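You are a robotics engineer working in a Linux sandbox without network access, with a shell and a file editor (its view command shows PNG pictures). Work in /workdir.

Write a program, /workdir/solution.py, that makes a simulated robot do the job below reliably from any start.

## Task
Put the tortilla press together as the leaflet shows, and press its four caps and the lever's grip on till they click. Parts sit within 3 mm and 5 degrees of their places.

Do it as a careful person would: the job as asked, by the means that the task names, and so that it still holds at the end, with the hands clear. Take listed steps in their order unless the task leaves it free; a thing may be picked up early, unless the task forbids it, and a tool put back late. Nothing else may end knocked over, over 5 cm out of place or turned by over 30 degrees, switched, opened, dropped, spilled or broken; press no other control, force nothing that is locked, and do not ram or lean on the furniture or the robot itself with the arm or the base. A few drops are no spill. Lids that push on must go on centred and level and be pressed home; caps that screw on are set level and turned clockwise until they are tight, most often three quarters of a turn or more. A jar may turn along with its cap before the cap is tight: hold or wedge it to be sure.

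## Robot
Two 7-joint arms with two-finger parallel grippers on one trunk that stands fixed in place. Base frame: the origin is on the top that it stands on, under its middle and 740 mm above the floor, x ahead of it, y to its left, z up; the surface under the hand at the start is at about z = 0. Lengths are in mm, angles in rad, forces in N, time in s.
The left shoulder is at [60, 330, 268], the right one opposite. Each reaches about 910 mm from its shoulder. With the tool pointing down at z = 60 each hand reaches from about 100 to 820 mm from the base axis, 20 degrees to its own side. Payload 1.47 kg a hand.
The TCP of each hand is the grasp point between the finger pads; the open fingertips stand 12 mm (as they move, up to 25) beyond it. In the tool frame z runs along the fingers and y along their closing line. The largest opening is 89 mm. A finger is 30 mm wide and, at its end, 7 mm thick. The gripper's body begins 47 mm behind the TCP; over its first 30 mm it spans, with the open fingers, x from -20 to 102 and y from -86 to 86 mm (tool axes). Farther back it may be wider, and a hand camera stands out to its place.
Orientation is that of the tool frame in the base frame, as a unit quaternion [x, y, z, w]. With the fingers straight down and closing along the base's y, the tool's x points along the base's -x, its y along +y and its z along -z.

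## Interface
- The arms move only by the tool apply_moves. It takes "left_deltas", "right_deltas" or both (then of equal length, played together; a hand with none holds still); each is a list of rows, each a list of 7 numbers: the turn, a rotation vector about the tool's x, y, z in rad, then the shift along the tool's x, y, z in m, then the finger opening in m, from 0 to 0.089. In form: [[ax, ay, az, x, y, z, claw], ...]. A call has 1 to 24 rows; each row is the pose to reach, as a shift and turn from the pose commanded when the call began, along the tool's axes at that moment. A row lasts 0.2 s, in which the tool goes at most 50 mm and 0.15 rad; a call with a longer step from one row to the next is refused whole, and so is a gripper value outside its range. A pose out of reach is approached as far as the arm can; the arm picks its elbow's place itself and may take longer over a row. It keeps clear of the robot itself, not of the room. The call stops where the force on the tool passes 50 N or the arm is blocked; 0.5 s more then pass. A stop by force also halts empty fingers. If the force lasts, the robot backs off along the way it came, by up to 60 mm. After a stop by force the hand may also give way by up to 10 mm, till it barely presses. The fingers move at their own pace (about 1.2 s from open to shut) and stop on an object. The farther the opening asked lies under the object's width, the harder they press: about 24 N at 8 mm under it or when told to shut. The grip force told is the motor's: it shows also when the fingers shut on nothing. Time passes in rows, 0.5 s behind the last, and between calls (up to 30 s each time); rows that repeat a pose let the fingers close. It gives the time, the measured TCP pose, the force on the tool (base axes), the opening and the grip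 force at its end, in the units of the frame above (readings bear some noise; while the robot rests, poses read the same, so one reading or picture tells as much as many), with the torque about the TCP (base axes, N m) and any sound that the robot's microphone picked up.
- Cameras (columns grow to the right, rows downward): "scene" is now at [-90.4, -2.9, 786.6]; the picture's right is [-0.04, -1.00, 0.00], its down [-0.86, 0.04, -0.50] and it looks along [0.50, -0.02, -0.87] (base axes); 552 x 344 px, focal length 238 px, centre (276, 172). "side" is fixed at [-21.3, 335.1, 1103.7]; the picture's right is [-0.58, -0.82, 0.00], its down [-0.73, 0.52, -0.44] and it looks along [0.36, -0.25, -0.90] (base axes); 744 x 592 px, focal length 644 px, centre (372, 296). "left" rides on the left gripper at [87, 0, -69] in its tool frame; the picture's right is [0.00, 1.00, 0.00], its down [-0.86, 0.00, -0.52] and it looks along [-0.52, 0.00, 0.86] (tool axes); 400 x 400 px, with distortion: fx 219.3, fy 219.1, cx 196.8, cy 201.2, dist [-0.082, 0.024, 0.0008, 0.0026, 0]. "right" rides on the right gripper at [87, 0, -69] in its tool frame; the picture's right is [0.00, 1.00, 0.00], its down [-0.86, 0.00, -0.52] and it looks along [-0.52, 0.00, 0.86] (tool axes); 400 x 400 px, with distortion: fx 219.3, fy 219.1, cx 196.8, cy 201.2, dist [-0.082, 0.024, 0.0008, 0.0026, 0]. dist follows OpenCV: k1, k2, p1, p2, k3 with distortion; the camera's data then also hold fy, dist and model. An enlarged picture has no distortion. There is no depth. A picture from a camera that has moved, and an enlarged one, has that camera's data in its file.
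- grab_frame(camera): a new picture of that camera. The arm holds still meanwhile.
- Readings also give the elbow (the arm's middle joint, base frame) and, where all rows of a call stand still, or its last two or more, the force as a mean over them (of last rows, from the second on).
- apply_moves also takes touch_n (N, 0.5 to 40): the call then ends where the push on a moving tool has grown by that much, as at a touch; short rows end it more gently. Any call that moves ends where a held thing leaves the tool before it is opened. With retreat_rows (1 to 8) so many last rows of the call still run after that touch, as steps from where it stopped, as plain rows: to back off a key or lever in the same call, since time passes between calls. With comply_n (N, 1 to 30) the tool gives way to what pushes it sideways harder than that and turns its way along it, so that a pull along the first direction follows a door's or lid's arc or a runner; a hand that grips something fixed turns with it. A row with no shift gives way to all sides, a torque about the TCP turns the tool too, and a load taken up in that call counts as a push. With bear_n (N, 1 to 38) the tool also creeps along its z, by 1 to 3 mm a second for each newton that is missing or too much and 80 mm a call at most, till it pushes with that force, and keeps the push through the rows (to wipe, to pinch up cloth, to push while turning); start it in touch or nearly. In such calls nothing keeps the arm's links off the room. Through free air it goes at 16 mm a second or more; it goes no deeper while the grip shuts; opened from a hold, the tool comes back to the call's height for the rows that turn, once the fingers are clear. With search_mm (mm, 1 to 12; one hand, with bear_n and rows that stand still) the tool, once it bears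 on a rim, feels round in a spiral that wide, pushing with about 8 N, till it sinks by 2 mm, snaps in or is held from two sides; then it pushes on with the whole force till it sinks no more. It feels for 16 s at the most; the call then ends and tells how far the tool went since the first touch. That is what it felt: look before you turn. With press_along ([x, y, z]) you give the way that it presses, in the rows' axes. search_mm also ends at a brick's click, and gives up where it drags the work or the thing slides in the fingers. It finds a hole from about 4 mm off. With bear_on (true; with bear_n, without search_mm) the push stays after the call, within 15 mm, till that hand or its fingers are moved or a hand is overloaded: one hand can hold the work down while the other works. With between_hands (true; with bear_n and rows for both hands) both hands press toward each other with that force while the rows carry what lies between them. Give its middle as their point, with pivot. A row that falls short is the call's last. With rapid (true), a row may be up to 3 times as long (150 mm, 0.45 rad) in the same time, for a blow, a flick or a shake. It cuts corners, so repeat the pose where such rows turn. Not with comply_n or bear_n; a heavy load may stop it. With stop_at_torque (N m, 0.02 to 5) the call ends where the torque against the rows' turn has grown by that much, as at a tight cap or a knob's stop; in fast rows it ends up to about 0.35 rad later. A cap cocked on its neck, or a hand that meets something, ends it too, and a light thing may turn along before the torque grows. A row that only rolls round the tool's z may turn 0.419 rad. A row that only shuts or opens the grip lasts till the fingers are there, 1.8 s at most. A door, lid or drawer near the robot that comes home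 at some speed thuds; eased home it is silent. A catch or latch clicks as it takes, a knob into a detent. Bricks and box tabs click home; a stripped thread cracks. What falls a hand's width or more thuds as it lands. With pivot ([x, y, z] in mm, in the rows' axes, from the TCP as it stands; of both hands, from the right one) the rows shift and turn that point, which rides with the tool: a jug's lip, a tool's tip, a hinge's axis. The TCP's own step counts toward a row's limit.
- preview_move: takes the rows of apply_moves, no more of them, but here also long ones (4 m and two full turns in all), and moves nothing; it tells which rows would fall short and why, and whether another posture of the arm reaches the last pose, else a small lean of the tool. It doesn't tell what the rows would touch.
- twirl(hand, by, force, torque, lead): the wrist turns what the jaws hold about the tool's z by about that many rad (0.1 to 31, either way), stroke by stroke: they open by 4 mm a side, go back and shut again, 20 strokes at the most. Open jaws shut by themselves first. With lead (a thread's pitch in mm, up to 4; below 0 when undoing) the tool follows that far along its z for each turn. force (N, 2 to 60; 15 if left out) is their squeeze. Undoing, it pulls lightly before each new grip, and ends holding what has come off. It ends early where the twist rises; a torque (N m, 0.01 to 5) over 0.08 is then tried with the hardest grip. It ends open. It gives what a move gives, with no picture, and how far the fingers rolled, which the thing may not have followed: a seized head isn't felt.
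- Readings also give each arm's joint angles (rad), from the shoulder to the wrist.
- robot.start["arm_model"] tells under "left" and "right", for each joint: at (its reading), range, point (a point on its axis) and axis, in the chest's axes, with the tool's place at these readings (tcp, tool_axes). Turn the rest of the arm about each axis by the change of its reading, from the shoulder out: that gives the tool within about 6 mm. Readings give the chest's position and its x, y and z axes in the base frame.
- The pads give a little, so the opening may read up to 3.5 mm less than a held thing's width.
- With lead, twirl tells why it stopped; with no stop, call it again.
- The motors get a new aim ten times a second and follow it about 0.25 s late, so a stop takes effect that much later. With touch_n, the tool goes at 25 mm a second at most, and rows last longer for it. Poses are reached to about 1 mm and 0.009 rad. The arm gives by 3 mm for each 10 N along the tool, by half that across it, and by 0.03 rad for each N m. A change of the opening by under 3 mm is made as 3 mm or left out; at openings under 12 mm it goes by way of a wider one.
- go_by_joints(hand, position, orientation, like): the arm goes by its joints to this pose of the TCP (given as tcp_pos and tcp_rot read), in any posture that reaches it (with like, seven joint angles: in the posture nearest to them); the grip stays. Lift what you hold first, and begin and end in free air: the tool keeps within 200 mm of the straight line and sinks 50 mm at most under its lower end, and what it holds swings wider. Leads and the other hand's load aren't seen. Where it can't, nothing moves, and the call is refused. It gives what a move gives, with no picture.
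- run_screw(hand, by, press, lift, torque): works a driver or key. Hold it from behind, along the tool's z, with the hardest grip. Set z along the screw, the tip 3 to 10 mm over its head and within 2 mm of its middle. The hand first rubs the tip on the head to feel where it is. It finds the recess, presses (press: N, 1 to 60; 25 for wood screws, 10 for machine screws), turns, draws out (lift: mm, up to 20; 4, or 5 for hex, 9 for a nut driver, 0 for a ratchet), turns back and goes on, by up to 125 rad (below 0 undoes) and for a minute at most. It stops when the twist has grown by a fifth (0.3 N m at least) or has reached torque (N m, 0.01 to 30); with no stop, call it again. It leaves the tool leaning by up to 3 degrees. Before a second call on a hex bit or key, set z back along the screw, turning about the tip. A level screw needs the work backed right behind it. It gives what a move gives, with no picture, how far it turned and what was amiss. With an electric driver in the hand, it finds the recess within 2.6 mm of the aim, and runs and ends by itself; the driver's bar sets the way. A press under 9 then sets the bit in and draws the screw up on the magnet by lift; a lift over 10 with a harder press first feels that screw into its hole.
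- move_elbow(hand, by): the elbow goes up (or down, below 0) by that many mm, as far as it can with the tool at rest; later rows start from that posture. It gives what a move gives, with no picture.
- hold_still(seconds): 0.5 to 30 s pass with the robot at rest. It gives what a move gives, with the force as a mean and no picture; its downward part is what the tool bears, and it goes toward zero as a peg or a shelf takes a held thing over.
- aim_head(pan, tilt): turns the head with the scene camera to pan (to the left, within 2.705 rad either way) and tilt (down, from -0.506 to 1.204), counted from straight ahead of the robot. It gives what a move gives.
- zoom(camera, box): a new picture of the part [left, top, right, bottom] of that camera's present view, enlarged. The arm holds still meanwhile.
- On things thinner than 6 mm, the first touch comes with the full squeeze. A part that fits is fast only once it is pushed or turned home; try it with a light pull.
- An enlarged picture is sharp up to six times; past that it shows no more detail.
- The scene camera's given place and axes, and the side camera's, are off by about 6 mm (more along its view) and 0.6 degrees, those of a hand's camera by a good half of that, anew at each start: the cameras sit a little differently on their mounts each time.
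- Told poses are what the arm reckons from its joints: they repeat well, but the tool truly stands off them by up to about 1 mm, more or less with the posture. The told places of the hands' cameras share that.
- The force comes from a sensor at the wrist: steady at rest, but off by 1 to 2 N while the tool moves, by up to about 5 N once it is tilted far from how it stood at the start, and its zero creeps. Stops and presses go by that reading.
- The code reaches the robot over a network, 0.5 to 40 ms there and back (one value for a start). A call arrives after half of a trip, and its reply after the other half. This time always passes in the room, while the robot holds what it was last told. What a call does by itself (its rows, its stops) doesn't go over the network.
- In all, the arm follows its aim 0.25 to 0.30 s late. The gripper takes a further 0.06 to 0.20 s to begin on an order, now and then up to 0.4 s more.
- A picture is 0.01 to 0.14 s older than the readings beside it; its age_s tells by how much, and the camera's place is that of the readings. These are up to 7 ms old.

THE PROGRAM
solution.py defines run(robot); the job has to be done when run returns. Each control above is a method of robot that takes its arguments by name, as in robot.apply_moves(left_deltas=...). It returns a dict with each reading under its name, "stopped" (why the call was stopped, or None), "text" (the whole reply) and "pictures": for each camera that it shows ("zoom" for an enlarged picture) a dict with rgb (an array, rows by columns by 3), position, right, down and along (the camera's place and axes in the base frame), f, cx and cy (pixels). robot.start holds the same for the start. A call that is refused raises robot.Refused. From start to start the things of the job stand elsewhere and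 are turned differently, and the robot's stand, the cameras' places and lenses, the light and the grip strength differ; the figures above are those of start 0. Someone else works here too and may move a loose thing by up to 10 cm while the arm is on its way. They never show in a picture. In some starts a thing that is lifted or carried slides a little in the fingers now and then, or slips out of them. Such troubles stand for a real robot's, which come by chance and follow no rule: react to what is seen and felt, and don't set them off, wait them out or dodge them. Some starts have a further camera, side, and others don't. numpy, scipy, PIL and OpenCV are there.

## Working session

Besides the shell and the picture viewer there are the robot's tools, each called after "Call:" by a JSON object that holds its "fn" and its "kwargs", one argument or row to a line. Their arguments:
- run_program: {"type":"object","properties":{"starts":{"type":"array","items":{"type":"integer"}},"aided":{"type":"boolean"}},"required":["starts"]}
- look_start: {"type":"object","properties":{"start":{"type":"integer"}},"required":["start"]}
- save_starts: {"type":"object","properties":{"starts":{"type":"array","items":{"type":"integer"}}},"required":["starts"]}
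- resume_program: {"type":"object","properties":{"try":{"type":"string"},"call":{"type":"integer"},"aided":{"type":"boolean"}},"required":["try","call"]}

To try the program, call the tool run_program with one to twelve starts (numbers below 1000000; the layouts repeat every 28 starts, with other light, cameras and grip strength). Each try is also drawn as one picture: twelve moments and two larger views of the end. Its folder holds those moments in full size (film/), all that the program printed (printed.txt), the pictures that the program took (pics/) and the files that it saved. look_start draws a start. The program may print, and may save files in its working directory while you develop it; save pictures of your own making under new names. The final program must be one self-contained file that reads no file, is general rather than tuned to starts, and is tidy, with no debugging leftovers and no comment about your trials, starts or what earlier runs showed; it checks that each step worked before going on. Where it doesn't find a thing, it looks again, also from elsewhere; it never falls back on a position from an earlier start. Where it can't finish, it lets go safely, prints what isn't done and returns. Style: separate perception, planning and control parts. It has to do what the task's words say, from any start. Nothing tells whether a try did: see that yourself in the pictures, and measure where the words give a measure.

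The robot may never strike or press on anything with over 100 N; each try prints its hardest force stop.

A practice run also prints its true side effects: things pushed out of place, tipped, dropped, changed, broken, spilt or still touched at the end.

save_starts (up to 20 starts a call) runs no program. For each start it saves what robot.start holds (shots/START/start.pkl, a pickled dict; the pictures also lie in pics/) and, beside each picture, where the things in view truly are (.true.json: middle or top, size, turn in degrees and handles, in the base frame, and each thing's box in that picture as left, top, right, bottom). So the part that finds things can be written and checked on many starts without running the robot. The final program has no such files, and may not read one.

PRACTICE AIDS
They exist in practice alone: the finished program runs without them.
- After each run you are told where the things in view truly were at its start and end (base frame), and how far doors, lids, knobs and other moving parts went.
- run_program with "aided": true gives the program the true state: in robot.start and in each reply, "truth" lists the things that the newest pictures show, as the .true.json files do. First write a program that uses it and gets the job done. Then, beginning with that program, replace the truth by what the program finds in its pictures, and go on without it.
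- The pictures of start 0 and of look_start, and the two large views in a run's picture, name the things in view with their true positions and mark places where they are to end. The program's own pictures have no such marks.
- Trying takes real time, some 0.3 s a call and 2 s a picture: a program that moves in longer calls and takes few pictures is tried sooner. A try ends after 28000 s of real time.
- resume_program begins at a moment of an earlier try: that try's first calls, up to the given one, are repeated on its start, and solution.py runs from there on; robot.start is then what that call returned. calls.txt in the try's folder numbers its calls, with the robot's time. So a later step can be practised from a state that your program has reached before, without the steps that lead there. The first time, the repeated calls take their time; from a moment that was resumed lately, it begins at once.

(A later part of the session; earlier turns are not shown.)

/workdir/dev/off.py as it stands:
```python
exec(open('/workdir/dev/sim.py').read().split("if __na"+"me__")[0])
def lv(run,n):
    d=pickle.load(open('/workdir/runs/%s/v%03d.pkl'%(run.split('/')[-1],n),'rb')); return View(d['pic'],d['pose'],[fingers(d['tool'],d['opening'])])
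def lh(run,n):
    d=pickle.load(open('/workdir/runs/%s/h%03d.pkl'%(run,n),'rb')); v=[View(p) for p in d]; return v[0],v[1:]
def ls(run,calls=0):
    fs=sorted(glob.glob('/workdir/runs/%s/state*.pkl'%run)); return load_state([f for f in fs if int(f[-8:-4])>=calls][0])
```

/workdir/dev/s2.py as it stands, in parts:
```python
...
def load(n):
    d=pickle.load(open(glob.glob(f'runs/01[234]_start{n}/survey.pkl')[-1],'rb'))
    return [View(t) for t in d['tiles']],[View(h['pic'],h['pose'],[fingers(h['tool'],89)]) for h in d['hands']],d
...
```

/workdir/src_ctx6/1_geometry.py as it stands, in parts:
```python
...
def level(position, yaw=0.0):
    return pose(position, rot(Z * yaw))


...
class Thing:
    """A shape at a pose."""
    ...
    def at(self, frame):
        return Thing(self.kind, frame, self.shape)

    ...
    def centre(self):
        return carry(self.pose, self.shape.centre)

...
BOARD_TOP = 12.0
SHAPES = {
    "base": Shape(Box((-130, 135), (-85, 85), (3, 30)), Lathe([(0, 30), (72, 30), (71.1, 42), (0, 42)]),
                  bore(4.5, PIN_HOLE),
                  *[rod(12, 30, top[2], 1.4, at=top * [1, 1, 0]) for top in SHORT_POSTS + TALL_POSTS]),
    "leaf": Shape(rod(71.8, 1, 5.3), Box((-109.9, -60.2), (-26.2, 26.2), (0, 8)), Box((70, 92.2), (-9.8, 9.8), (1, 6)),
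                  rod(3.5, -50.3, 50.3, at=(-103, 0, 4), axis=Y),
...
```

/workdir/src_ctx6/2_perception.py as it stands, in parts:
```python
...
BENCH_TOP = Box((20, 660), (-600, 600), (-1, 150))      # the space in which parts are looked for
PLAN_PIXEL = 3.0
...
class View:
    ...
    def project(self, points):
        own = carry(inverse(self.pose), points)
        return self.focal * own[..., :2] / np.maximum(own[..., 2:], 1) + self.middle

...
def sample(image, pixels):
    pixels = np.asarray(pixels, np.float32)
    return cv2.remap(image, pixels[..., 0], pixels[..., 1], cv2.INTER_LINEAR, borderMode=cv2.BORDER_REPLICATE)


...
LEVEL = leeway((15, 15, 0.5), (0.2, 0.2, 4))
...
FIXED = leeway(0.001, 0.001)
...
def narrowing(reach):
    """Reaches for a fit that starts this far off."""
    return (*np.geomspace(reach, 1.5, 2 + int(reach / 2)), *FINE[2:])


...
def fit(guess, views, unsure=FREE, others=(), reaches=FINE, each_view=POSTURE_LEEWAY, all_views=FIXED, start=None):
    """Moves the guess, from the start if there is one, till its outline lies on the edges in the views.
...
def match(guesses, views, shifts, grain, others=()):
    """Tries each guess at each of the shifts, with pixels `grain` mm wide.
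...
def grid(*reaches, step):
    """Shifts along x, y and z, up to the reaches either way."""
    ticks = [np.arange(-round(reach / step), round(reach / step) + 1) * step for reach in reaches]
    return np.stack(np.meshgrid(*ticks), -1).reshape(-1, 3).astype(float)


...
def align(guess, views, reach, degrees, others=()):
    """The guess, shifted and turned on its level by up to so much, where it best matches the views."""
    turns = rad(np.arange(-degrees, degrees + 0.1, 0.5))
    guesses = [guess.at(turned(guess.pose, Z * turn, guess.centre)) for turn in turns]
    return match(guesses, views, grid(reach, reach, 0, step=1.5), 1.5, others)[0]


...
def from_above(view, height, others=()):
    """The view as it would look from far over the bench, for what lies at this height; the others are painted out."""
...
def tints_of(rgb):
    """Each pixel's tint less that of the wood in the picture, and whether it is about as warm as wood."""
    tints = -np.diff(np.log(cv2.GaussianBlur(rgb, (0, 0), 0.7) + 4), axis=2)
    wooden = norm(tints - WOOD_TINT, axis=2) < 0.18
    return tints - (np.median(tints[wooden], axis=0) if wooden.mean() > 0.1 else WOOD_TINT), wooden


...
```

```bash
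cd /workdir && cat src/6_job.py
```

```text
# ======================================================================================
# The job
# ======================================================================================

# anchor: the step whose part carries the seat (else the base does); seat: the part's place on the anchor.
# Heights over the seat: entry, where the part begins to go in; drop, where it is planned to be let go;
# floor, which the fingers stay over. lean: how far the hand may lean there, in degrees.
# push: the most force to press the part home with; clicks: whether it clicks when it is home.
Step = collections.namedtuple("Step", "name kind anchor seat entry drop floor lean push clicks")
# spot: a frame on the face to be pressed, z up; slack: how much higher the face may lie.
Push = collections.namedtuple("Push", "spot slack force")
CAP_DEPTH = 8.7


def cap_steps(posts, name):
    return [Step(f"cap {number} on the {name} posts", "cap", None, top - CAP_DEPTH * Z, CAP_DEPTH, 0, 0, 35, 43, True)
            for number, top in enumerate(posts, 1)]


STEPS = [
    Step("thickness pin", "pin", None, PIN_HOLE - 13 * Z, 13, 7.2, 25, 20, 12, False),
    Step("leaf", "leaf", None, 44 * Z, 22, 0, 6, 20, 0, False),
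    *cap_steps(SHORT_POSTS, "short"),
    Step("wear block", "block", "leaf", 17 * Z, 12, 0, 1, 20, 0, False),
    Step("lever", "lever", None, np.array([110.0, 0, 73]), 22, 0, 0, 20, 0, False),
    *cap_steps(TALL_POSTS, "tall"),
    Step("grip", "grip", "lever", LEVER_PEG, 18, 0, 6, 35, 43, True),
]
# A push on the grip would prise the lever's axle up against its caps, so the other hand holds the lever down.
BRACE, BRACE_PUSH = np.array([-25.0, 0, 13]), 31
PRISED = STEPS[5:]
ROUNDS = 20         # of looking and acting, for one step
PRESSES = 3         # for one part that does not click
HOVER = 14.0        # the gap under a held part when it is lined up
NUDGES = [(0, 0), (0, 0), (1.4, 0), (-1.4, 0), (0, 1.2), (0, -1.2)]     # along the tool's x and y, try by try


class Hands:
    """Picks parts up, puts them in or down, and presses them home."""

    def __init__(self, bench, pilot):
        self.bench, self.pilot = bench, pilot
        self.barred = []        # tool poses at which an arm has failed

    def go_near(self, arm, work, shift, past=False):
        """Takes the hand to the shift from a pose to work at: past the other arm, or once that is parked."""
        try:
            self.pilot.travel(arm, shifted(work, shift), past)
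            if not arm.reaches(work):
                raise Setback(f"the {arm.side} arm cannot reach the place")
        except Setback:
            if not arm.held or arm.holds():
                self.barred.append((arm.side, work))
            raise

    def pick(self, transfer, part):
        arm, out = self.pilot.arms[transfer.side], outward(transfer.pick)
        arm.grip(transfer.opening)
        self.go_near(arm, transfer.pick, 55 * out)
        found = track(transfer.part, [arm.look(about(part.surface, 12))], leeway((2, 2, 0.2), 0.3),
                      self.bench.things(part), grid(8, 8, 0, step=0.8))
        note("before pick", found, found.thing.centre - part.centre)
        if found.share < 0.3 or norm(found.thing.centre - part.centre) > 3.5:
            raise Setback(f"the {part.kind} has moved")
        target = found.thing.pose @ inverse(transfer.part.pose) @ transfer.pick
        arm.settle(shifted(target, 30 * out))
        if arm.feel_along((target[:3, 3] - arm.tool[:3, 3]) @ out * out, 4, 6):
            arm.move(shifted(arm.aim, out))
        if arm.is_at(target, 3, 0.05):
            arm.grip(held_width(part.at(inverse(target) @ found.thing.pose)) - 10)
            held = part.at(inverse(arm.tool) @ found.thing.pose)
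            arm.held = held.at(shifted(held.pose, -Y * held.centre[1]))
            self.bench.loose.remove(part)
        note("picked", arm.opening, twist_between(target, arm.tool, ORIGIN))
        if not arm.holds():
            self.barred.append((arm.side, transfer.pick))
            raise Setback(f"the fingers did not get hold of the {part.kind}")
        if self.bench.is_on_press(part) and arm.feel_along(8 * out, 2, 12):
            self.barred.append((arm.side, transfer.pick))
            self.let_go(arm)
            raise Setback(f"the {part.kind} is stuck")
        arm.glide(shifted(arm.aim, 40 * out), 10)
        return arm

    def look_at_hold(self, arm, seat):
        """Finds how the held part sits in the hand now; if it does, it gives the picture, which shows the seat too."""
        if not arm.holds():
            raise Setback(f"the {arm.held.kind} has slipped out")
        part = arm.held.at(arm.tool @ arm.held.pose)
        view = arm.look(about(np.r_[part.surface, part.at(seat).surface], 35))
        found = find_in_hand(arm.held, arm.tool, view, self.bench.things())
        held = arm.held.at(inverse(arm.tool) @ found.thing.pose)
        note("hold", found, twist_between(arm.held.pose, held.pose, held.shape.centre))
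        if found.share < 0.3:
            return None
        arm.held = held
        return view

    def lower(self, arm, target, up, start, forces):
        """Lines the hand up at the start height over the target, and goes down till it touches with one of the forces
        after the other; gives the height left, or None if there was no touch."""
        arm.settle(shifted(target, start * up))
        for force in forces:
            touched = arm.feel_along(((target[:3, 3] - arm.tool[:3, 3]) @ up - 6) * up, 2, force)
            height = (arm.tool[:3, 3] - target[:3, 3]) @ up
            note("lowered", touched, height, arm.reading("force"))
            if not arm.holds():
                raise Setback(f"the {arm.held.kind} has slipped out")
            if not touched or height < 3:
                break
        return height if touched else None

    def let_go(self, arm, frame=None):
        """Opens the fingers and backs away; the part is taken to stay at the frame, or where it is."""
        part = arm.held.at(arm.tool @ arm.held.pose if frame is None else frame)
        arm.grip(held_width(arm.held) + RELEASE)
        arm.held = None
        self.bench.loose.append(part)
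        arm.glide(shifted(arm.aim, 40 * outward(arm.aim)), 10)
        return part

    def insert(self, arm, step, anchor, place):
        """Puts the held part on its seat, and gives it; or gives None and keeps it, if it will not go in."""
        self.go_near(arm, place, (step.entry - step.drop + HOVER) * Z)
        for nudge in NUDGES:
            view = self.look_at_hold(arm, anchor.pose @ pose(step.seat))
            if view is None:
                return None
            others = self.bench.things() + [arm.held.at(arm.tool @ arm.held.pose)]
            found = track(anchor, [view], leeway((3, 3, 0.1), (0.05, 0.05, 0.3)), others, grid(5, 5, 0, step=0.8),
                          each_view=FIXED)
            note("anchor", found, found.thing.centre - anchor.centre)
            if found.share < 0.25:
                raise Setback("the press is not where it was")
            seat = found.thing.pose @ pose(step.seat)
            target, up = lined_up(arm.aim, arm.held, seat), seat[:3, 2]
            target = shifted(target, np.cross(up, np.cross(target[:3, :2] @ nudge, up)))
            rest = max(0.0, seat[2, 3] + step.floor - fingers(target, arm.opening).surface[:, 2].min())
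            if rest > step.entry - 4 or not arm.is_at(target, 100, 0.3):
                return None
            height = self.lower(arm, target, up, step.entry + 4, (5, 11))
            if height is not None and height < rest + min(5.0, (step.entry - rest) / 2):
                if rest > 0:        # the fingertips rest on the press, and need room to open
                    arm.move(shifted(arm.aim, 1.5 * up))
                return self.let_go(arm, target @ arm.held.pose)
            arm.glide(shifted(arm.aim, (step.entry + HOVER - (height or -6)) * up), 5)
        return None

    def set_down(self, arm, place):
        """Leaves the held part on the bench, with the hand about at the place."""
        frame = place @ arm.held.pose
        self.go_near(arm, place, 30 * Z)
        self.look_at_hold(arm, frame)
        target = lined_up(arm.aim, arm.held, frame)
        if not arm.is_at(target, 100, 0.3):
            target = shifted(arm.aim, (frame[2, 3] - (arm.aim @ arm.held.pose)[2, 3]) * Z)
        self.lower(arm, target, Z, min(20.0, arm.aim[2, 3] - target[2, 3]), (5,))
        return self.let_go(arm)

    def put_away(self, arm):
        """Leaves the held part on any free spot."""
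        part = arm.held.at(arm.tool @ arm.held.pose)
        clearance = self.pilot.clearance(arm)
        for goals in resting_goals(self.bench, [clearance], part):
            place = plan_placing(clearance, arm.held, [frame for goal in goals for frame in goal.poses], self.barred)
            if place is not None:
                return self.set_down(arm, place)
        raise Setback(f"there is no place to put the {part.kind} down")

    def press(self, pushes):
        """Presses with the tips of the shut fingers. Where there are two pushes, the first lasts through the second."""
        arms, spots, up = list(self.pilot.arms.values()), [push.spot for push in pushes], pushes[-1].spot[:3, 2]
        plan = next(filter(None, (plan_presses(self.bench, arms, spots, self.barred, lean)
                                  for lean in rad([0, 18, 30]))), None)
        if plan is None:
            raise Setback("the hands cannot get at the place to press")
        for number, (arm, target) in enumerate(plan):
            arm.grip(0)
            if len(plan) > 1 or not arm.is_at(shifted(target, 40 * up), 30, 0.15):
                self.go_near(arm, target, 40 * up, past=number > 0)
        for (arm, target), push in zip(plan, pushes):
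            arm.settle(shifted(target, push.slack * up))
            zero = arm.reading("force")
            touched = arm.feel_along(-(push.slack + 5) * up, 2, 3)
            note("touch", touched, (arm.tool[:3, 3] - target[:3, 3]) @ up)
            if not touched:
                break
            arm.bear(-up, push.force, zero)
        for arm, target in plan[::-1]:
            arm.glide(shifted(target, 35 * up), 8)
        for arm, _ in plan[1:]:
            self.pilot.park(arm)

    def back_off(self):
        """After a setback: opens fingers that have lost their part, and lifts hands that are low."""
        for arm in self.pilot.arms.values():
            if arm.held and not arm.holds():
                self.bench.loose.append(self.bench.fallen(arm.held.at(arm.tool @ arm.held.pose)))
                arm.held = None
                arm.grip(arm.opening + RELEASE)
            if arm.tool[2, 3] < 180:
                arm.move(shifted(arm.aim, 45 * (Z if arm.held else outward(arm.aim))), 10)


class Job:
    """Puts the press together, one step after the other."""

    def __init__(self, robot):
        self.link, self.bench = Link(robot), Bench()
        self.pilot = Pilot(self.link, self.bench)
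        self.scout, self.hands = Scout(self.link, self.bench, self.pilot), Hands(self.bench, self.pilot)
        self.surveyed, self.faults, self.trouble = False, {}, "it does not sit as it should"
        self.arm = self.pilot.arms["right"]                         # the arm that worked last
        self.clicked, self.presses = set(), collections.Counter()   # by step, since its part was picked up
        self.retried = False                                        # whether the held part has had a second try

    def holder(self):
        return next((arm for arm in self.pilot.arms.values() if arm.held), None)

    def open_steps(self):
        return [step for step in STEPS if step.name not in self.bench.fitted]

    def wanted(self):
        """How many parts of each kind should lie loose."""
        kinds = collections.Counter(step.kind for step in self.open_steps())
        return kinds - collections.Counter(arm.held.kind for arm in self.pilot.arms.values() if arm.held)

    def anchor(self, step):
        return self.bench.on_base(self.bench.fitted[step.anchor]) if step.anchor else self.bench.base

    def seat(self, step):
        return self.anchor(step).pose @ pose(step.seat)

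    def goal(self, step):
        seat = self.seat(step)
        turns = circle(12 if step.kind in ROUND else 2 if step.kind == "block" else 1)
        frames = [shifted(seat, step.drop * Z) @ level(ORIGIN, turn) for turn in turns]
        return Goal(frames, seat[2, 3] + step.floor, rad(step.lean))

    def clearances(self, part):
        return [self.pilot.clearance(arm, part) for arm in (self.arm, self.pilot.other(self.arm))]

    def neighbours(self, part, within):
        """The small parts near this one, the nearest first."""
        gaps = {thing: gap_between(thing, part) for thing in self.bench.loose
                if thing is not part and thing.kind not in LARGE}
        return sorted((thing for thing in gaps if gaps[thing] < within), key=gaps.get)

    def plan_straight(self, step, part):
        return plan_transfer(self.clearances(part), part, [self.goal(step)], self.hands.barred)

    def plan_next(self, step, part):
        """The part to take next, how, and whether it then goes to its seat. A part that cannot go straight there
        is first stood on a free spot; one that cannot be taken at all is first rid of a neighbour."""
        transfer = self.plan_straight(step, part)
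        if transfer:
            return part, transfer, True
        for taken in [part, *self.neighbours(part, 50)]:
            transfer = plan_move(self.bench, self.clearances(taken), taken, self.hands.barred)
            if transfer:
                return taken, transfer, False
        return None, None, False

    def fetch(self, step, part):
        for neighbour in self.neighbours(part, 30):
            self.scout.examine(self.arm, neighbour)
        taken, transfer, straight = self.plan_next(step, part)
        note("plan", taken, transfer, straight)
        if not transfer:
            self.hands.barred.clear()
            raise Setback(f"there is no way to take the {part.kind}")
        self.clicked.discard(step.name)
        self.presses[step.name], self.retried = 0, False
        self.arm = self.hands.pick(transfer, taken)
        if straight:
            self.deliver(self.arm, step, transfer.place)
        else:
            self.hands.set_down(self.arm, transfer.place)

    def deliver(self, arm, step, place=None):
        """Puts the held part on its seat, or else down again."""
        if place is None and arm.held.kind == step.kind:
            place = plan_placing(self.pilot.clearance(arm), arm.held, self.goal(step).poses, self.hands.barred)
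        clicks = self.link.clicks
        part = None if place is None else self.hands.insert(arm, step, self.anchor(step), place)
        if part is None:
            self.hands.put_away(arm)
            self.surveyed = False
        elif self.link.clicks > clicks:
            self.clicked.add(step.name)
        elif step.clicks:
            self.press(step, part)

    def press(self, step, part):
        pushes = [Push(part.pose @ pose(Z * part.shape.high[2]), step.entry + 2, step.push)]
        if step.anchor == "lever":
            pushes.insert(0, Push(self.anchor(step).pose @ pose(BRACE), 8, BRACE_PUSH))
        clicks = self.link.clicks
        try:
            self.hands.press(pushes)
            self.presses[step.name] += 1
        finally:
            if self.link.clicks > clicks:
                self.clicked.add(step.name)

    def check(self, step, found):
        """Notes the part as fitted if it sits as it should; tells whether it lies over its seat at least."""
        part, anchor = found.thing, self.anchor(step)
        if misfit(part, self.seat(step))[0] > 8:
            return False
        seen = fit(anchor, found.views, leeway((3, 3, 0.5), (0.1, 0.1, 0.5)), self.bench.things(), each_view=FIXED)
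        seat = (seen.thing if seen.share > 0.3 else anchor).pose @ pose(step.seat)
        aside, over, turn = misfit(part, seat)
        shift, presses = carry(inverse(seat), part.centre) - part.shape.centre, self.presses[step.name]
        home = not step.clicks or step.name in self.clicked or (presses >= 2 and over < 0.5)
        note("check", seen, aside, over, np.degrees(turn), home, shift)
        sits = aside < 3 and -5 < over < (2 if step.push else 2.5) and turn < rad(8 if step.kind == "block" else 4.5)
        if step.name in self.clicked or (sits and (home or presses >= PRESSES)):
            if not home:
                self.faults[step.name] = "it did not click"
            self.bench.loose.remove(part)
            frame = inverse(self.bench.base.pose) @ self.seat(step) @ pose(shift * [1, 1, 0])
            self.bench.fitted[step.name] = part.at(frame)
        return aside < 4 and -5 < over < step.entry - 2 and turn < rad(15)

    def advance(self, step):
        """Looks at how things stand, and does the next thing that the step needs."""
        if not self.surveyed:
            self.hands.back_off()
            hints = [Thing(step.kind, self.seat(step))] if self.scout.head.calibrated else []
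            self.scout.survey(self.wanted(), hints)
            self.surveyed = True
        if self.holder():
            self.arm, self.retried = self.holder(), not self.retried
            return self.deliver(self.arm, step) if self.retried else self.hands.put_away(self.arm)
        guesses = [thing for thing in self.bench.loose if thing.kind == step.kind]
        if not guesses:
            raise Setback(f"the {step.kind} is not to be seen")
        guess = min(guesses, key=lambda thing: norm(thing.centre - self.seat(step)[:3, 3]))
        if misfit(guess, self.seat(step))[0] > 8:
            transfer = self.plan_straight(step, guess)
            self.arm = self.pilot.arms[transfer.side if transfer else SIDES[bool(guess.centre[1] < 0)]]
        found = self.scout.examine(self.arm, guess)
        over_seat = self.check(step, found)
        if step.name in self.bench.fitted:
            return None
        if over_seat and step.push and self.presses[step.name] < PRESSES:
            return self.press(step, found.thing)
        return self.fetch(step, found.thing)

    def reopen(self, step):
        """Takes a step as not done, so that its part is looked at again."""
        if step.name in self.bench.fitted:
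            self.bench.loose.append(self.bench.on_base(self.bench.fitted.pop(step.name)))
        self.clicked.discard(step.name)
        self.presses[step.name] = 0

    def withdraw(self):
        """Leaves the hands empty and clear of the work."""
        for _ in range(3):
            with contextlib.suppress(Setback):
                self.hands.back_off()
                if self.holder():
                    self.hands.put_away(self.holder())
                self.pilot.park()
                return

    def work(self):
        rounds = collections.Counter()
        while self.open_steps() and rounds[self.open_steps()[0].name] < ROUNDS:
            step, pops = self.open_steps()[0], self.link.pops
            rounds[step.name] += 1
            note("STEP", step.name)
            try:
                self.advance(step)
            except Exception as setback:
                note("SETBACK", setback)
                self.surveyed, self.trouble = False, setback
            if self.link.pops > pops:
                for loosened in PRISED:
                    self.reopen(loosened)

    def do(self):
        self.work()
        self.withdraw()
        for step in self.open_steps():
            self.faults[step.name] = self.trouble if step is self.open_steps()[0] else "not begun"
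        print("; ".join(f"Not done: {name} ({why})" for name, why in self.faults.items()) or "The press is put together.")


def run(robot):
    Job(robot).do()
```

```bash
cd /workdir && sed -n 1,140p src/3_planning.py; ls runs/*/h001.pkl | wc -l; ls runs/029_start97 | head -30; cat dev/s7.py
```

```text
# ======================================================================================
# Planning: postures, clearance, viewpoints, grasps and routes
# ======================================================================================

SIDES = ("left", "right")
WIDE_OPEN = 89.0
AMPLE, NARROW, RELEASE = 16.0, 7.0, 12.0        # how much wider than a part the fingers open to take it and to let go
MOST_LEAN = rad(68)
CAMERA_PLACE = np.array([87.0, 0.0, -70.0])
WALL_RIGHT, WALL_AHEAD = 620.0, 345.0       # from the board's middle to the window sills
MAST_FOOT = Thing("mast", np.eye(4), Shape(rod(50, 0, 135), Box((-100, 75), (-25, 25), (50, 135))))
MAST = Thing("mast", np.eye(4), Shape(*MAST_FOOT.shape.solids, Box((-110, 25), (-25, 25), (135, 700)),
                                      Box((-160, 0), (-80, 80), (700, 870))))
SHOULDERS = [Thing("shoulder", level([60, y, 0]), Shape(rod(62, 0, 320))) for y in (330, -330)]
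HUBS = [(360, 60, 240), (340, 260, 300)]        # for the left arm
TRAVEL_FLOOR = 100.0        # the hand swings over this height, clear of whatever may have been moved

# The right arm, stretched upward, from its shoulder: joints below the link, its two ends, its radius.
LINKS = [(0, (0, 0, -240), (0, 0, -110), 70), (1, (0, 0, -110), (0, 0, 0), 50), (1, (0, 0, 0), (0, 30, 0), 52),
         (2, (0, 30, 0), (0, 85, 0), 50), (2, (0, 85, 0), (0, 70, 110), 42), (2, (0, 60, 115), (0, 0, 135), 46),
         (2, (0, 0, 135), (0, 0, 200), 46), (3, (0, 0, 200), (52, 0, 293), 46), (3, (52, 10, 293), (52, -30, 293), 46),
         (4, (52, -30, 293), (52, -85, 293), 46), (4, (52, -85, 293), (-10, -60, 390), 40),
         (4, (-10, -60, 390), (-25, 0, 420), 42), (4, (-25, 0, 420), (-25, 0, 480), 42),
         (5, (-25, 0, 480), (-25, 60, 560), 38), (5, (-25, 60, 560), (-25, 65, 635), 36),
         (6, (-25, 40, 635), (-25, -10, 635), 42), (6, (-25, 0, 635), (-101, 0, 635), 44),
         (6, (-101, 0, 625), (-101, 0, 700), 44)]

# Where the pads bear on a part: its width, the place along its x, and the range along its z.
PADS = {"pin": (16.0, 0, 13, 26), "cap": (31.0, 0, 0, 12.4), "grip": (32.0, 0, 8, 32),
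        "block": (21.6, 0, -10, 10), "leaf": (31.6, -13, 6, 18), "lever": (21.6, -113, 1, 13)}

# Tilts in degrees to leave a round part at: upright, about to fall upright, lying, about to fall over, upside down.
RESTING = {"cap": [[0], [15, -15, 30, -30, 45, -45], [90, -90], [180]],
           "grip": [[0], [15, -15], [90, -90], [105, -105, 120, -120], [180]],
           "pin": [[0], [90, -90], [105, -105, 120, -120], [180]]}


class Kinematics:
    """One arm's joints, worked out from the model that the robot tells."""

    def __init__(self, start, side):
        model = start["arm_model"][side]
        chest = pose(start["chest position"], rot(rotvec(np.transpose(start["chest axes"]))))
        self.ranges = np.array(model["range"])
        self.points, self.axes = carry(chest, model["point"]), unit(np.array(model["axis"]) @ chest[:3, :3].T)
        self.tip = chest @ pose(model["tcp"], rot(rotvec(np.transpose(model["tool_axes"]))))
        self.tip, self.points, self.axes = self.forward(-np.array(model["at"]))
        self.sense = np.sign(self.axes[0, 2])
        balls = [(link, self.points[0] + place * [1, self.sense, 1], radius)
                 for link, a, b, radius in LINKS for place in np.linspace(a, b, 4)]
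        self.links, self.centres, self.radii = (np.array(column) for column in zip(*balls))

    def frames(self, joints):
        frames = [np.eye(4)]
        for point, axis, joint in zip(self.points, self.axes, joints):
            turn = rot(axis * joint)
            frames.append(frames[-1] @ pose(point - turn @ point, turn))
        return np.array(frames)

    def forward(self, joints):
        """The tool's pose, a point on each joint's axis, and the axes."""
        frames = self.frames(joints)
        turn = functools.partial(np.einsum, "nij,nj->ni", frames[:7, :3, :3])
        return frames[7] @ self.tip, turn(self.points) + frames[:7, :3, 3], turn(self.axes)

    def balls(self, joints):
        frames = self.frames(joints)[self.links]
        return np.einsum("nij,nj->ni", frames[:, :3, :3], self.centres) + frames[:, :3, 3]

    def solve(self, tool):
        """Joints that reach the pose with the elbow upright and well off their limits, or None."""
        toward = tool[:3, 3] - 250 * tool[:3, 2] - self.points[0]
        joints = np.array([self.sense * np.arctan2(toward[1], toward[0]), 0, 0, 2.1, 0, 1, 0])
        joints[6] = self.sense * rotvec(self.forward(joints)[0][:3, :3].T @ tool[:3, :3])[2]
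        for _ in range(40):
            now, points, axes = self.forward(joints)
            error = twist_between(now, tool, ORIGIN) / [300, 300, 300, 1, 1, 1]
            if norm(error) < 1e-3:
                joints[6] = (joints[6] + np.pi) % (2 * np.pi) - np.pi
                room = np.minimum(joints - self.ranges[:, 0], self.ranges[:, 1] - joints)
                return joints if (room > [0.3, 0.1, 0, 0.08, 0.9, 0.1, 0.2]).all() and joints[3] > 0.55 else None
            slope = np.r_[np.cross(axes, now[:3, 3] - points).T / 300, axes.T] * [1, 1, 0, 1, 1, 1, 1]
            step = slope.T @ np.linalg.solve(slope @ slope.T + 1e-3 * np.eye(6), error)
            joints = joints + step * min(1, 0.4 / np.abs(step).max())
        return None


def awkwardness(joints):
    """A cost for a stretched or folded arm, and for a wrist that is twisted or nearly straight."""
    excess = [1.3 - joints[3], joints[3] - 2.8, abs(joints[4]) - 1.0, 0.5 - joints[5], 1.5 * (abs(joints[6]) - 2.1)]
    return 3 * float(np.square(np.maximum(excess, 0)).sum())


def crowding(gaps, least, ample):
    """A cost that is nothing from the ample gap on, and endless under the least."""
    gaps = np.atleast_1d(gaps)
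    return np.inf if gaps.min() < least else float((np.maximum((ample - gaps) / (ample - least), 0) ** 2).sum())


def gap_between(a, b):
    gap = b.distance(a.surface).min()
    return min(gap, a.distance(b.surface).min()) if gap < 25 else gap


class Bench:
    """What is known of the things on the bench."""

    def __init__(self):
        self.base = self.board = None
        self.fixed, self.loose = [], []
        self.fitted = {}        # by step: the part, with its pose on the base

    def on_base(self, part):
        return part.at(self.base.pose @ part.pose)

    def press(self):
        return [self.base] + [self.on_base(part) for part in self.fitted.values()] if self.base else []

    def is_on_press(self, thing):
        own = carry(inverse(self.base.pose), thing.centre)
        return self.base.shape.bounds.distance(own[None] * [1, 1, 0] + 30 * Z)[0] < 0 and own[2] > 25

    def move_base(self, base):
        """Takes the base to stand at a new pose, with all that lies on it."""
        change = base.pose @ inverse(self.base.pose)
        self.loose = [thing.at(change @ thing.pose) if self.is_on_press(thing) else thing for thing in self.loose]
        self.base = base

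    def fallen(self, part):
        """The part where it would land if it fell straight down."""
        height = part.centre[2] - part.surface[:, 2].min()
        path = part.centre - np.outer(np.arange(max(1.0, part.centre[2] - height)), Z)
        return part.at(shifted(part.pose, first_landed(path, self.things(), height) - part.centre))

    def things(self, without=None):
        things = self.press() + self.fixed + self.loose + [self.board]
        return [thing for thing in things if thing and thing is not without]

    def walls(self):
        """Planes, as a normal toward the robot and an offset."""
34
calls.txt
film
film.png
fit001_v0_furniture.jpg
fit002_v0_furniture.jpg
fit003_v0_large.jpg
fit004_v0_large.jpg
fit005_v0_large.jpg
fit006_v0_large.jpg
fit007_v0_furniture.jpg
fit008_v0_furniture.jpg
fit009_v0_large.jpg
fit010_v0_large.jpg
fit011_v0_large.jpg
fit012_v0_large.jpg
fit013_v0_furniture.jpg
fit014_v0_furniture.jpg
fit015_v0_large.jpg
fit016_v0_large.jpg
fit017_v0_large.jpg
fit018_v0_large.jpg
fit019_v0_furniture.jpg
fit020_v0_furniture.jpg
fit021_v0_large.jpg
fit022_v0_large.jpg
fit023_v0_large.jpg
fit024_v0_large.jpg
fit025_v0_furniture.jpg
fit026_v0_furniture.jpg
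fit027_v0_large.jpg
# head survey test on all saved head pictures of dev runs: large and small parts against the truth table
exec(open("/workdir/dev/off.py").read())
cv2.setNumThreads(1)
for run in sys.argv[2:]:
    n=int(run.split('start')[1]); truth=setup(n%28).bench; job=ls(run); b=job.bench
    ov,views=lh(run,2); c=pickle.load(open(sorted(glob.glob('/workdir/runs/%s/state*.pkl'%run))[0],'rb'))['head']
    ov,views=ov.moved(c),[v.moved(c) for v in views]
    b.loose=[]; b.fitted={}; out=[]; t0=time.time()
    err=lambda f:min(norm((f.thing.centre-t.centre)) for t in truth.loose if t.kind==f.thing.kind)
    for k in LARGE:
        if 'L' in sys.argv[1]:
            fs=large_parts(k,ov,views,b.things()[:-1]); out.append(k+' '+' '.join('%.0fmm/%.2f'%(err(f),f.share) for f in fs))
    b.loose=[t for t in truth.loose if t.kind in LARGE]
    for k in SMALL:
        if 'S' in sys.argv[1]:
            o=[]
            for f in itertools.islice(small_parts(k,views,lambda:b.things()+[MAST_FOOT,*SHOULDERS],lambda p:not b.is_within(p)),6 if k=='cap' else 3):
                o.append(('%.2f' if err(f)<25 else '(%.2f@%%d,%%d)'%f.share)%(f.share if err(f)<25 else tuple(f.thing.centre[:2]))); b.loose.append(f.thing)
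            out.append(k+' '+' '.join(o))
    print(run[4:],' | '.join(out),'%.0fs'%(time.time()-t0),flush=True)
```

```bash
cd /workdir && python - <<'E'
import json,glob
for n in range(28):
    f=sorted(glob.glob(f'shots/{n}/pics/*scene*.true.json'))[0]
    d=json.load(open(f))
    if n==0: print(str(d)[:1500])
    break
E
head -20 dev/tab.txt | cut -c1-250; sed -n 140,175p src/3_planning.py; grep -n "class Head" -A32 src/4_control.py
```

```text
{'time_s': 0.0, 'things': [{'name': 'press base', 'centre': [411.0, -41.0, 61.0], 'size': [265.0, 170.0, 98.0], 'yaw': 5.0, 'tilt': 0, 'foot_top_z': [12.0, 110.0], 'box': [255, 117, 309, 192]}, {'name': 'thickness pin', 'centre': [188.0, -326.0, 14.0], 'size': [16.0, 16.0, 27.0], 'yaw': -86.0, 'tilt': 0, 'foot_top_z': [0.0, 27.0]}, {'name': 'press leaf', 'centre': [383.0, 218.0, 31.0], 'size': [202.0, 144.0, 18.0], 'yaw': 0.0, 'tilt': 0, 'foot_top_z': [22.0, 40.0], 'box': [192, 143, 231, 191]}, {'name': 'wear block', 'centre': [311.0, -346.0, 11.0], 'size': [80.0, 22.0, 22.0], 'yaw': -164.0, 'tilt': 0, 'foot_top_z': [0.0, 22.0], 'box': [356, 167, 373, 189]}, {'name': 'press lever', 'centre': [369.0, -220.0, 36.0], 'size': [254.0, 82.0, 32.0], 'yaw': 0.0, 'tilt': 0, 'foot_top_z': [20.0, 52.0], 'box': [314, 136, 338, 195]}, {'name': 'post cap', 'centre': [171.0, -214.0, 7.0], 'size': [31.0, 31.0, 14.0], 'yaw': -81.0, 'tilt': 0, 'foot_top_z': [0.0, 14.0], 'box': [330, 211, 340, 221]}, {'name': 'post cap', 'centre': [202.0, -149.0, 19.0], 'size': [31.0, 31.0, 14.0], 'yaw': -109.0, 'tilt': 0, 'foot_top_z': [12.0, 26.0], 'box': [310, 202, 320, 212]}, {'name': 'post cap', 'centre': [173.0, -62.0, 7.0], 'size': [31.0, 31.0, 14.0], 'yaw': 99.0, 'tilt': 0, 'foot_top_z': [0.0, 14.0], 'box': [285, 213, 295, 223]}, {'name': 'post cap', 'centre':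 [169.0, 59.0, 7.0], 'size': [31.0, 31.0, 14.0], 'yaw': 119.0, 'tilt': 0, 'foot_top_z': [0.0, 14.0], 'box': [249, 216, 259, 226]}, {'name': 'lever
--- 0 ['scene', 'right', 'left', 'side'] [366.1, 138.8, 318.1] [406.3, -221.3, 320.4] [0.1, -0.1, 268.1] [-0.042, 1.045]
   press base     [411.0, -41.0, 61.0] [265.0, 170.0, 98.0] 5.0 0 [12.0, 110.0] 
   thickness pin  [188.0, -326.0, 14.0] [16.0, 16.0, 27.0] -86.0 0 [0.0, 27.0] 
   press leaf     [383.0, 218.0, 31.0] [202.0, 144.0, 18.0] 0.0 0 [22.0, 40.0] 
   wear block     [311.0, -346.0, 11.0] [80.0, 22.0, 22.0] -164.0 0 [0.0, 22.0] 
   press lever    [369.0, -220.0, 36.0] [254.0, 82.0, 32.0] 0.0 0 [20.0, 52.0] 
   post cap       [171.0, -214.0, 7.0] [31.0, 31.0, 14.0] -81.0 0 [0.0, 14.0] 
   post cap       [202.0, -149.0, 19.0] [31.0, 31.0, 14.0] -109.0 0 [12.0, 26.0] 
   post cap       [173.0, -62.0, 7.0] [31.0, 31.0, 14.0] 99.0 0 [0.0, 14.0] 
   post cap       [169.0, 59.0, 7.0] [31.0, 31.0, 14.0] 119.0 0 [0.0, 14.0] 
   lever grip     [385.0, -386.0, 18.0] [32.0, 32.0, 36.0] -17.0 0 [0.0, 36.0] 
   press board    [352.0, -8.0, 14.0] [600.0, 320.0, 28.0] -90.0 0 [0.0, 28.0] 
   leaflet        [631.0, 336.0, 133.0] [420.0, 193.0, 265.0] -90.0 0 [0.0, 265.0] 
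--- 1 ['scene', 'right', 'left', 'side'] [371.0, 277.6, 345.7] [385.8, -67.8, 322.2] [-0.0, -0.1, 268.1] [0.14, 1.073]
   press base     [372.0, 79.0, 61.0] [265.0, 170.0, 98.0] -90.0 0 [12.0, 110.0] 
   thickness pin  [161.0, 25.0, 14.0] [16.0, 16.0, 27.0] 64.0 0 [0.0, 27.0] 
   press leaf     [383.0, 318.0, 31.0] [202.0, 144.0, 18.0] 0.0 0 [22.0, 40.0] 
   wear block     [333.0, -257.0, 11.0] [80.0, 22.0, 22.0] -24.0 0 [0.0, 22.0] 
   press lever    [369.0, -120.0, 36.0] [254.0, 82.0, 32.0] 0.0 0 [20.0, 52.0] 
   post cap       [226.0, -42.0, 19.0] [31.0, 31.0, 14.0] 65.0 0 [12.0, 26.0] 
        """Planes, as a normal toward the robot and an offset."""
        if not self.board:
            return np.array([[0, 0, -1, -2000.0]])
        x, y, _ = self.board.pose[:3, 3]
        return np.array([[0, 1, 0, y - WALL_RIGHT], [-1, 0, 0, -x - WALL_AHEAD]])

    def is_within(self, place):
        """Whether a part may lie at this place."""
        return (BENCH_TOP.distance(place[None])[0] < 0 < min(own.distance(place[None])[0] for own in SHOULDERS)
                and (self.walls() @ np.r_[place, -1]).min() > -10)

    def is_sunk(self, thing):
        """Whether the thing reaches into the bench or the board, as no real one does."""
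        return min(thing.surface[:, 2].min(), self.board.distance(thing.surface).min()) < -4.5


class Clearance:
    """Rates poses of one arm by how near they come to the bench, the things on it and the robot itself."""

    def __init__(self, bench, arm, other, without=None):
        self.side, self.model, self.things, self.walls = arm.side, arm.model, bench.things(without), bench.walls()
        self.robot = [MAST, Thing("hand", other.tool), fingers(other.tool, other.opening)]
        self.centres, self.radii = other.model.balls(other.joints), other.model.radii

    def gaps(self, mover, balls, floor):
        """The mover's gaps to the floor and the things, and those to the walls and the robot."""
        points, low = mover.surface, self.model.links <= 2
        centres, radii = np.r_[self.centres, balls[low]], np.r_[self.radii, self.model.radii[low]]
        near = [points[:, 2].min() - floor] + [gap_between(mover, thing) for thing in self.things]
        far = [(points @ self.walls[:, :3].T - self.walls[:, 3]).min(), (mover.distance(centres, 100) - radii).min()]
        return np.array(near), np.array(far + [gap_between(mover, thing) for thing in self.robot])

    def of_links(self, balls):
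        moving = self.model.links > 2
        balls, radii = balls[moving], self.model.radii[moving]
        gaps = [(thing.distance(balls, 100) - radii).min() for thing in self.things + self.robot]
32:class Head:
33-    """The camera on the robot's head."""
34-
35-    def __init__(self, link):
36-        self.link, self.correction, self.calibrated = link, np.zeros(6), False
37-
38-    def look(self):
39-        """A picture of the whole bench, and enlarged ones that together cover it."""
40-        self.link("aim_head", pan=0.0, tilt=1.1)
41-        whole = View(self.link("grab_frame", camera="scene")["pictures"]["scene"])
42-        tiles = []
43-        for x, y in itertools.product((190, 450), (-330, 0, 330)):
44-            pixels = whole.project(Box((x - 160, x + 160), (y - 195, y + 195), (0, 50)).surface(400))
45-            box = np.clip([pixels.min(0), pixels.max(0)], 0, whole.size).astype(int).ravel()
46-            tiles.append(View(self.link("zoom", camera="scene", box=box.tolist())["pictures"]["zoom"]))
47-        return whole.moved(self.correction), [tile.moved(self.correction) for tile in tiles]
48-
49-
50-class Arm:
51-    """One arm with its gripper and camera."""
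52-
53-    def __init__(self, link, side):
54-        self.link, self.side, self.model = link, side, Kinematics(link.readings, side)
55-        self.aim, self.claw = self.tool, WIDE_OPEN      # the pose and the opening last asked for
56-        self.held = None                                # the part between the fingers, in the tool's frame
57-        self.trail = []                                 # the poses that it has set out from since it was parked
58-        self.mount = pose(CAMERA_PLACE, rot(-Y * CAMERA_LEAN) @ rot(Z * np.pi / 2))
59-
60-    def reading(self, name):
61-        return np.array(self.link.readings[f"{self.side}_{name}"], float)
62-
63-    @property
64-    def tool(self):
```

```bash
cd /workdir && python - <<'E'
import json,glob
import numpy as np
for n in range(28):
    T={}
    for f in glob.glob(f'shots/{n}/pics/*.true.json'):
        for t in json.load(open(f))['things']: T[t['name']]=t
    b=T['press board']; p=T['press base']; l=T.get('leaflet')
    print(n,b['centre'][:2],b['yaw'],'base rel',np.array(p['centre'][:2])-b['centre'][:2],p['yaw'],'leaflet',l and np.array(l['centre'][:2])-b['centre'][:2], l and l['yaw'])
E
```

```text
0 [352.0, -8.0] -90.0 base rel [ 59. -33.] 5.0 leaflet [279. 344.] -90.0
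1 [352.0, 92.0] -90.0 base rel [ 20. -13.] -90.0 leaflet [270. 290.] -90.0
2 [302.0, 42.0] -90.0 base rel [ 20. -12.] -90.0 leaflet [270. 290.] -90.0
3 [349.0, 100.0] -90.0 base rel [ 7. -7.] -90.0 leaflet [280. 286.] -91.0
4 [352.0, -108.0] -90.0 base rel [ 20. -12.] -90.0 leaflet [275. 294.] -89.0
5 [352.0, -108.0] -90.0 base rel [ 20. -12.] -90.0 leaflet [270. 290.] -90.0
6 [352.0, -58.0] -90.0 base rel [ 20. -12.] -90.0 leaflet [278. 343.] -88.0
7 [352.0, -8.0] -90.0 base rel [ 20. -12.] -90.0 leaflet [270. 290.] -90.0
8 [352.0, 42.0] -90.0 base rel [ 20. -13.] -90.0 leaflet [281. 293.] -89.0
9 [345.0, -41.0] -90.0 base rel [ 20. -13.] -90.0 leaflet [284. 278.] -92.0
10 [352.0, 92.0] -90.0 base rel [ 20. -12.] -90.0 leaflet [279. 304.] -91.0
11 [293.0, -77.0] -89.0 base rel [ 20. -12.] -89.0 leaflet [279. 309.] -90.0
12 [352.0, 92.0] -90.0 base rel [ 20. -12.] -90.0 leaflet [280. 219.] -90.0
13 [352.0, 42.0] -90.0 base rel [ 20. -12.] -90.0 leaflet [270. 290.] -90.0
14 [352.0, 92.0] -90.0 base rel [ 71. -45.] 169.0 leaflet [270. 290.] -90.0
15 [352.0, 42.0] -90.0 base rel [ 20. -13.] -90.0 leaflet [276. 290.] -91.0
16 [349.0, -5.0] -89.0 base rel [ 20. -12.] -89.0 leaflet [273. 287.] -90.0
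17 [301.0, 101.0] -90.0 base rel [ 20. -12.] -90.0 leaflet [271. 281.] -90.0
18 [352.0, -58.0] -90.0 base rel [ 20. -12.] -90.0 leaflet [270. 290.] -90.0
19 [352.0, -8.0] -90.0 base rel [ 20. -12.] -90.0 leaflet [270. 290.] -90.0
20 [352.0, 92.0] -90.0 base rel [ 20. -12.] -90.0 leaflet [275. 292.] -91.0
21 [348.0, 13.0] -90.0 base rel [ 20. -12.] -90.0 leaflet [285. 289.] -90.0
22 [302.0, 92.0] -90.0 base rel [ 80. -66.] -3.0 leaflet [270. 290.] -90.0
23 [352.0, 42.0] -90.0 base rel [ 20. -12.] -90.0 leaflet [270. 290.] -90.0
24 [352.0, -8.0] -90.0 base rel [113. -61.] -3.0 leaflet [270. 290.] -90.0
25 [352.0, -8.0] -90.0 base rel [ 20. -13.] -90.0 leaflet [280. 284.] -90.0
26 [352.0, -8.0] -90.0 base rel [ 48. -45.] 3.0 leaflet [273. 306.] -90.0
27 [352.0, -8.0] -90.0 base rel [ 20. -12.] -90.0 leaflet None None
```

```bash
cd /workdir && export OMP_NUM_THREADS=1 OPENBLAS_NUM_THREADS=1 && cat > dev/b1.py <<'E'
exec(open("/workdir/dev/off.py").read())
import json
cv2.setNumThreads(1)
def truth_board(n):
    for f in glob.glob(f'/workdir/shots/{n%28}/pics/*.true.json'):
        for t in json.load(open(f))['things']:
            if t['name']=='press board': return np.array(t['centre'][:2])
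for run in sys.argv[1:]:
    run=run.split('/')[1]; n=int(run.split('start')[1]); tb=truth_board(n)
    try: overview,views=lh(run,1)
    except Exception as e: print(run,'skip'); continue
    t0=time.time()
    plan = from_above(overview, BOARD_TOP)
    tints, wooden = tints_of(plan.rgb)
    yellower = wooden * np.clip((tints[..., 1] - tints[..., 0] - 0.04) / 0.04, -1, 1)
    size = SHAPES["board"].high - SHAPES["board"].low
    middle, shifts = plan.eye * [1, 1, 0], grid(*(BENCH_TOP.high - BENCH_TOP.low - size)[:2] / 2, 0, step=4)
    colour = sample(cv2.blur(yellower, (size[:2] / PLAN_PIXEL).astype(int).tolist()), plan.project(middle + shifts[None]))[0]
    guess = Thing("board", level(middle))
    starts = [guess.at(level(middle + shifts[colour.argmax()])), *match([guess], [plan], shifts, 4.0)]
    fits=[fit(align(s, views, 15, 6), views, LEVEL, (), narrowing(4), each_view=FIXED) for s in starts]
    print(run,' | '.join('%s->%s %.2f %.0f'%(np.round(s.centre[:2]-tb),np.round(f.thing.centre[:2]-tb),f.share,f.score) for s,f in zip(starts,fits)),'%.2f'%colour.max(),'%.0fs'%(time.time()-t0),flush=True)
E
python dev/b1.py runs/*/h001.pkl
```

```text
014_start8 [ 8. -2.]->[ 8. -1.] 0.56 569 | [8. 2.]->[ 8. -1.] 0.56 569 0.38 1s
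018_start12 [ -4. -12.]->[-2. -8.] 0.81 1543 | [  0. -12.]->[-2. -8.] 0.81 1543 0.42 1s
018_start2 [-6. 10.]->[-4.  9.] 0.71 1146 | [-2. 10.]->[-4.  9.] 0.71 1146 0.37 1s
019_start6 [4. 2.]->[5. 4.] 0.75 1291 | [8. 2.]->[5. 4.] 0.75 1291 0.33 1s
020_start2 [-6. 10.]->[-3.  9.] 0.71 1170 | [-2. 10.]->[-3.  9.] 0.71 1170 0.37 1s
020_start6 [4. 2.]->[5. 4.] 0.74 1243 | [8. 2.]->[5. 4.] 0.74 1243 0.32 1s
021_start0 [4. 0.]->[5. 2.] 0.68 984 | [8. 0.]->[5. 2.] 0.68 984 0.37 1s
021_start1 [ 4. -8.]->[10. -8.] 0.61 783 | [12. -8.]->[ 6. -7.] 0.68 1060 0.41 1s
022_start65 [ 3. -3.]->[ 4. -3.] 0.58 664 | [ 7. -3.]->[ 4. -3.] 0.58 662 0.44 1s
022_start68 [-4.  0.]->[-5.  3.] 0.71 1160 | [-4. -4.]->[-5.  3.] 0.71 1160 0.44 1s
022_start70 [-12.  -8.]->[-10.  -4.] 0.59 701 | [ -8. -12.]->[-10.  -4.] 0.59 701 0.52 1s
022_start73 [-5. -1.]->[-7.  0.] 0.75 1296 | [-5. -1.]->[-7.  0.] 0.75 1296 0.39 1s
022_start75 [ 0. -4.]->[-2. -4.] 0.76 1255 | [ 4. -4.]->[-2. -4.] 0.76 1255 0.37 1s
022_start78 [2. 0.]->[2. 5.] 0.68 1038 | [2. 0.]->[2. 5.] 0.68 1038 0.49 1s
023_start73 [-5. -1.]->[-7.  1.] 0.73 1237 | [-5. -1.]->[-7.  1.] 0.73 1237 0.39 1s
023_start75 [ 0. -4.]->[-2. -4.] 0.74 1181 | [ 4. -4.]->[-2. -4.] 0.74 1181 0.37 1s
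023_start87 [-5.  8.]->[-5. 12.] 0.63 861 | [-5.  4.]->[-5. 12.] 0.63 861 0.41 1s
023_start88 [0. 0.]->[3. 2.] 0.73 1235 | [8. 0.]->[3. 2.] 0.73 1235 0.41 1s
023_start89 [-4.  8.]->[-3.  8.] 0.64 897 | [ 0. 12.]->[-3.  8.] 0.64 897 0.43 1s
023_start91 [-12.  -8.]->[-7. -4.] 0.39 -31 | [-4. -8.]->[-7. -4.] 0.39 -33 0.29 1s
023_start94 [ 0. -4.]->[1. 1.] 0.66 1003 | [ 8. -4.]->[1. 1.] 0.67 1004 0.38 1s
023_start95 [-5.  1.]->[-5.  1.] 0.50 366 | [-1.  1.]->[-5.  1.] 0.50 366 0.29 1s
029_start100 [  3. -11.]->[  2. -11.] 0.71 1094 | [  3. -11.]->[  2. -11.] 0.71 1094 0.41 1s
029_start101 [-5. -1.]->[-2.  6.] 0.56 596 | [-1.  3.]->[-2.  6.] 0.56 596 0.38 1s
029_start102 [0. 2.]->[-0.  3.] 0.81 1482 | [4. 2.]->[-0.  3.] 0.81 1482 0.45 1s
029_start104 [  0. -12.]->[  6. -13.] 0.58 661 | [  8. -12.]->[  2. -13.] 0.70 1117 0.24 1s
029_start105 [4. 3.]->[2. 2.] 0.80 1382 | [4. 3.]->[2. 2.] 0.80 1382 0.32 1s
029_start107 [ -4. -10.]->[-3. -6.] 0.82 1509 | [ 0. -6.]->[-3. -6.] 0.82 1509 0.44 1s
029_start108 [12. -4.]->[11. -1.] 0.67 936 | [16. -4.]->[15. -2.] 0.49 308 0.49 1s
029_start109 [0. 0.]->[-0. -1.] 0.83 1479 | [ 4. -4.]->[-0. -1.] 0.83 1479 0.37 1s
029_start110 [-4.  8.]->[-1.  8.] 0.79 1352 | [4. 8.]->[-1.  8.] 0.79 1352 0.51 1s
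029_start111 [-4. -4.]->[-3. -1.] 0.81 1416 | [ 0. -4.]->[-3. -1.] 0.81 1416 0.38 1s
029_start97 [ 4. -6.]->[ 6. -4.] 0.73 1192 | [12. -6.]->[10. -4.] 0.49 339 0.39 1s
029_start99 [-8.  6.]->[-4. 10.] 0.38 -59 | [-8.  6.]->[-4. 10.] 0.38 -59 0.44 1s
```

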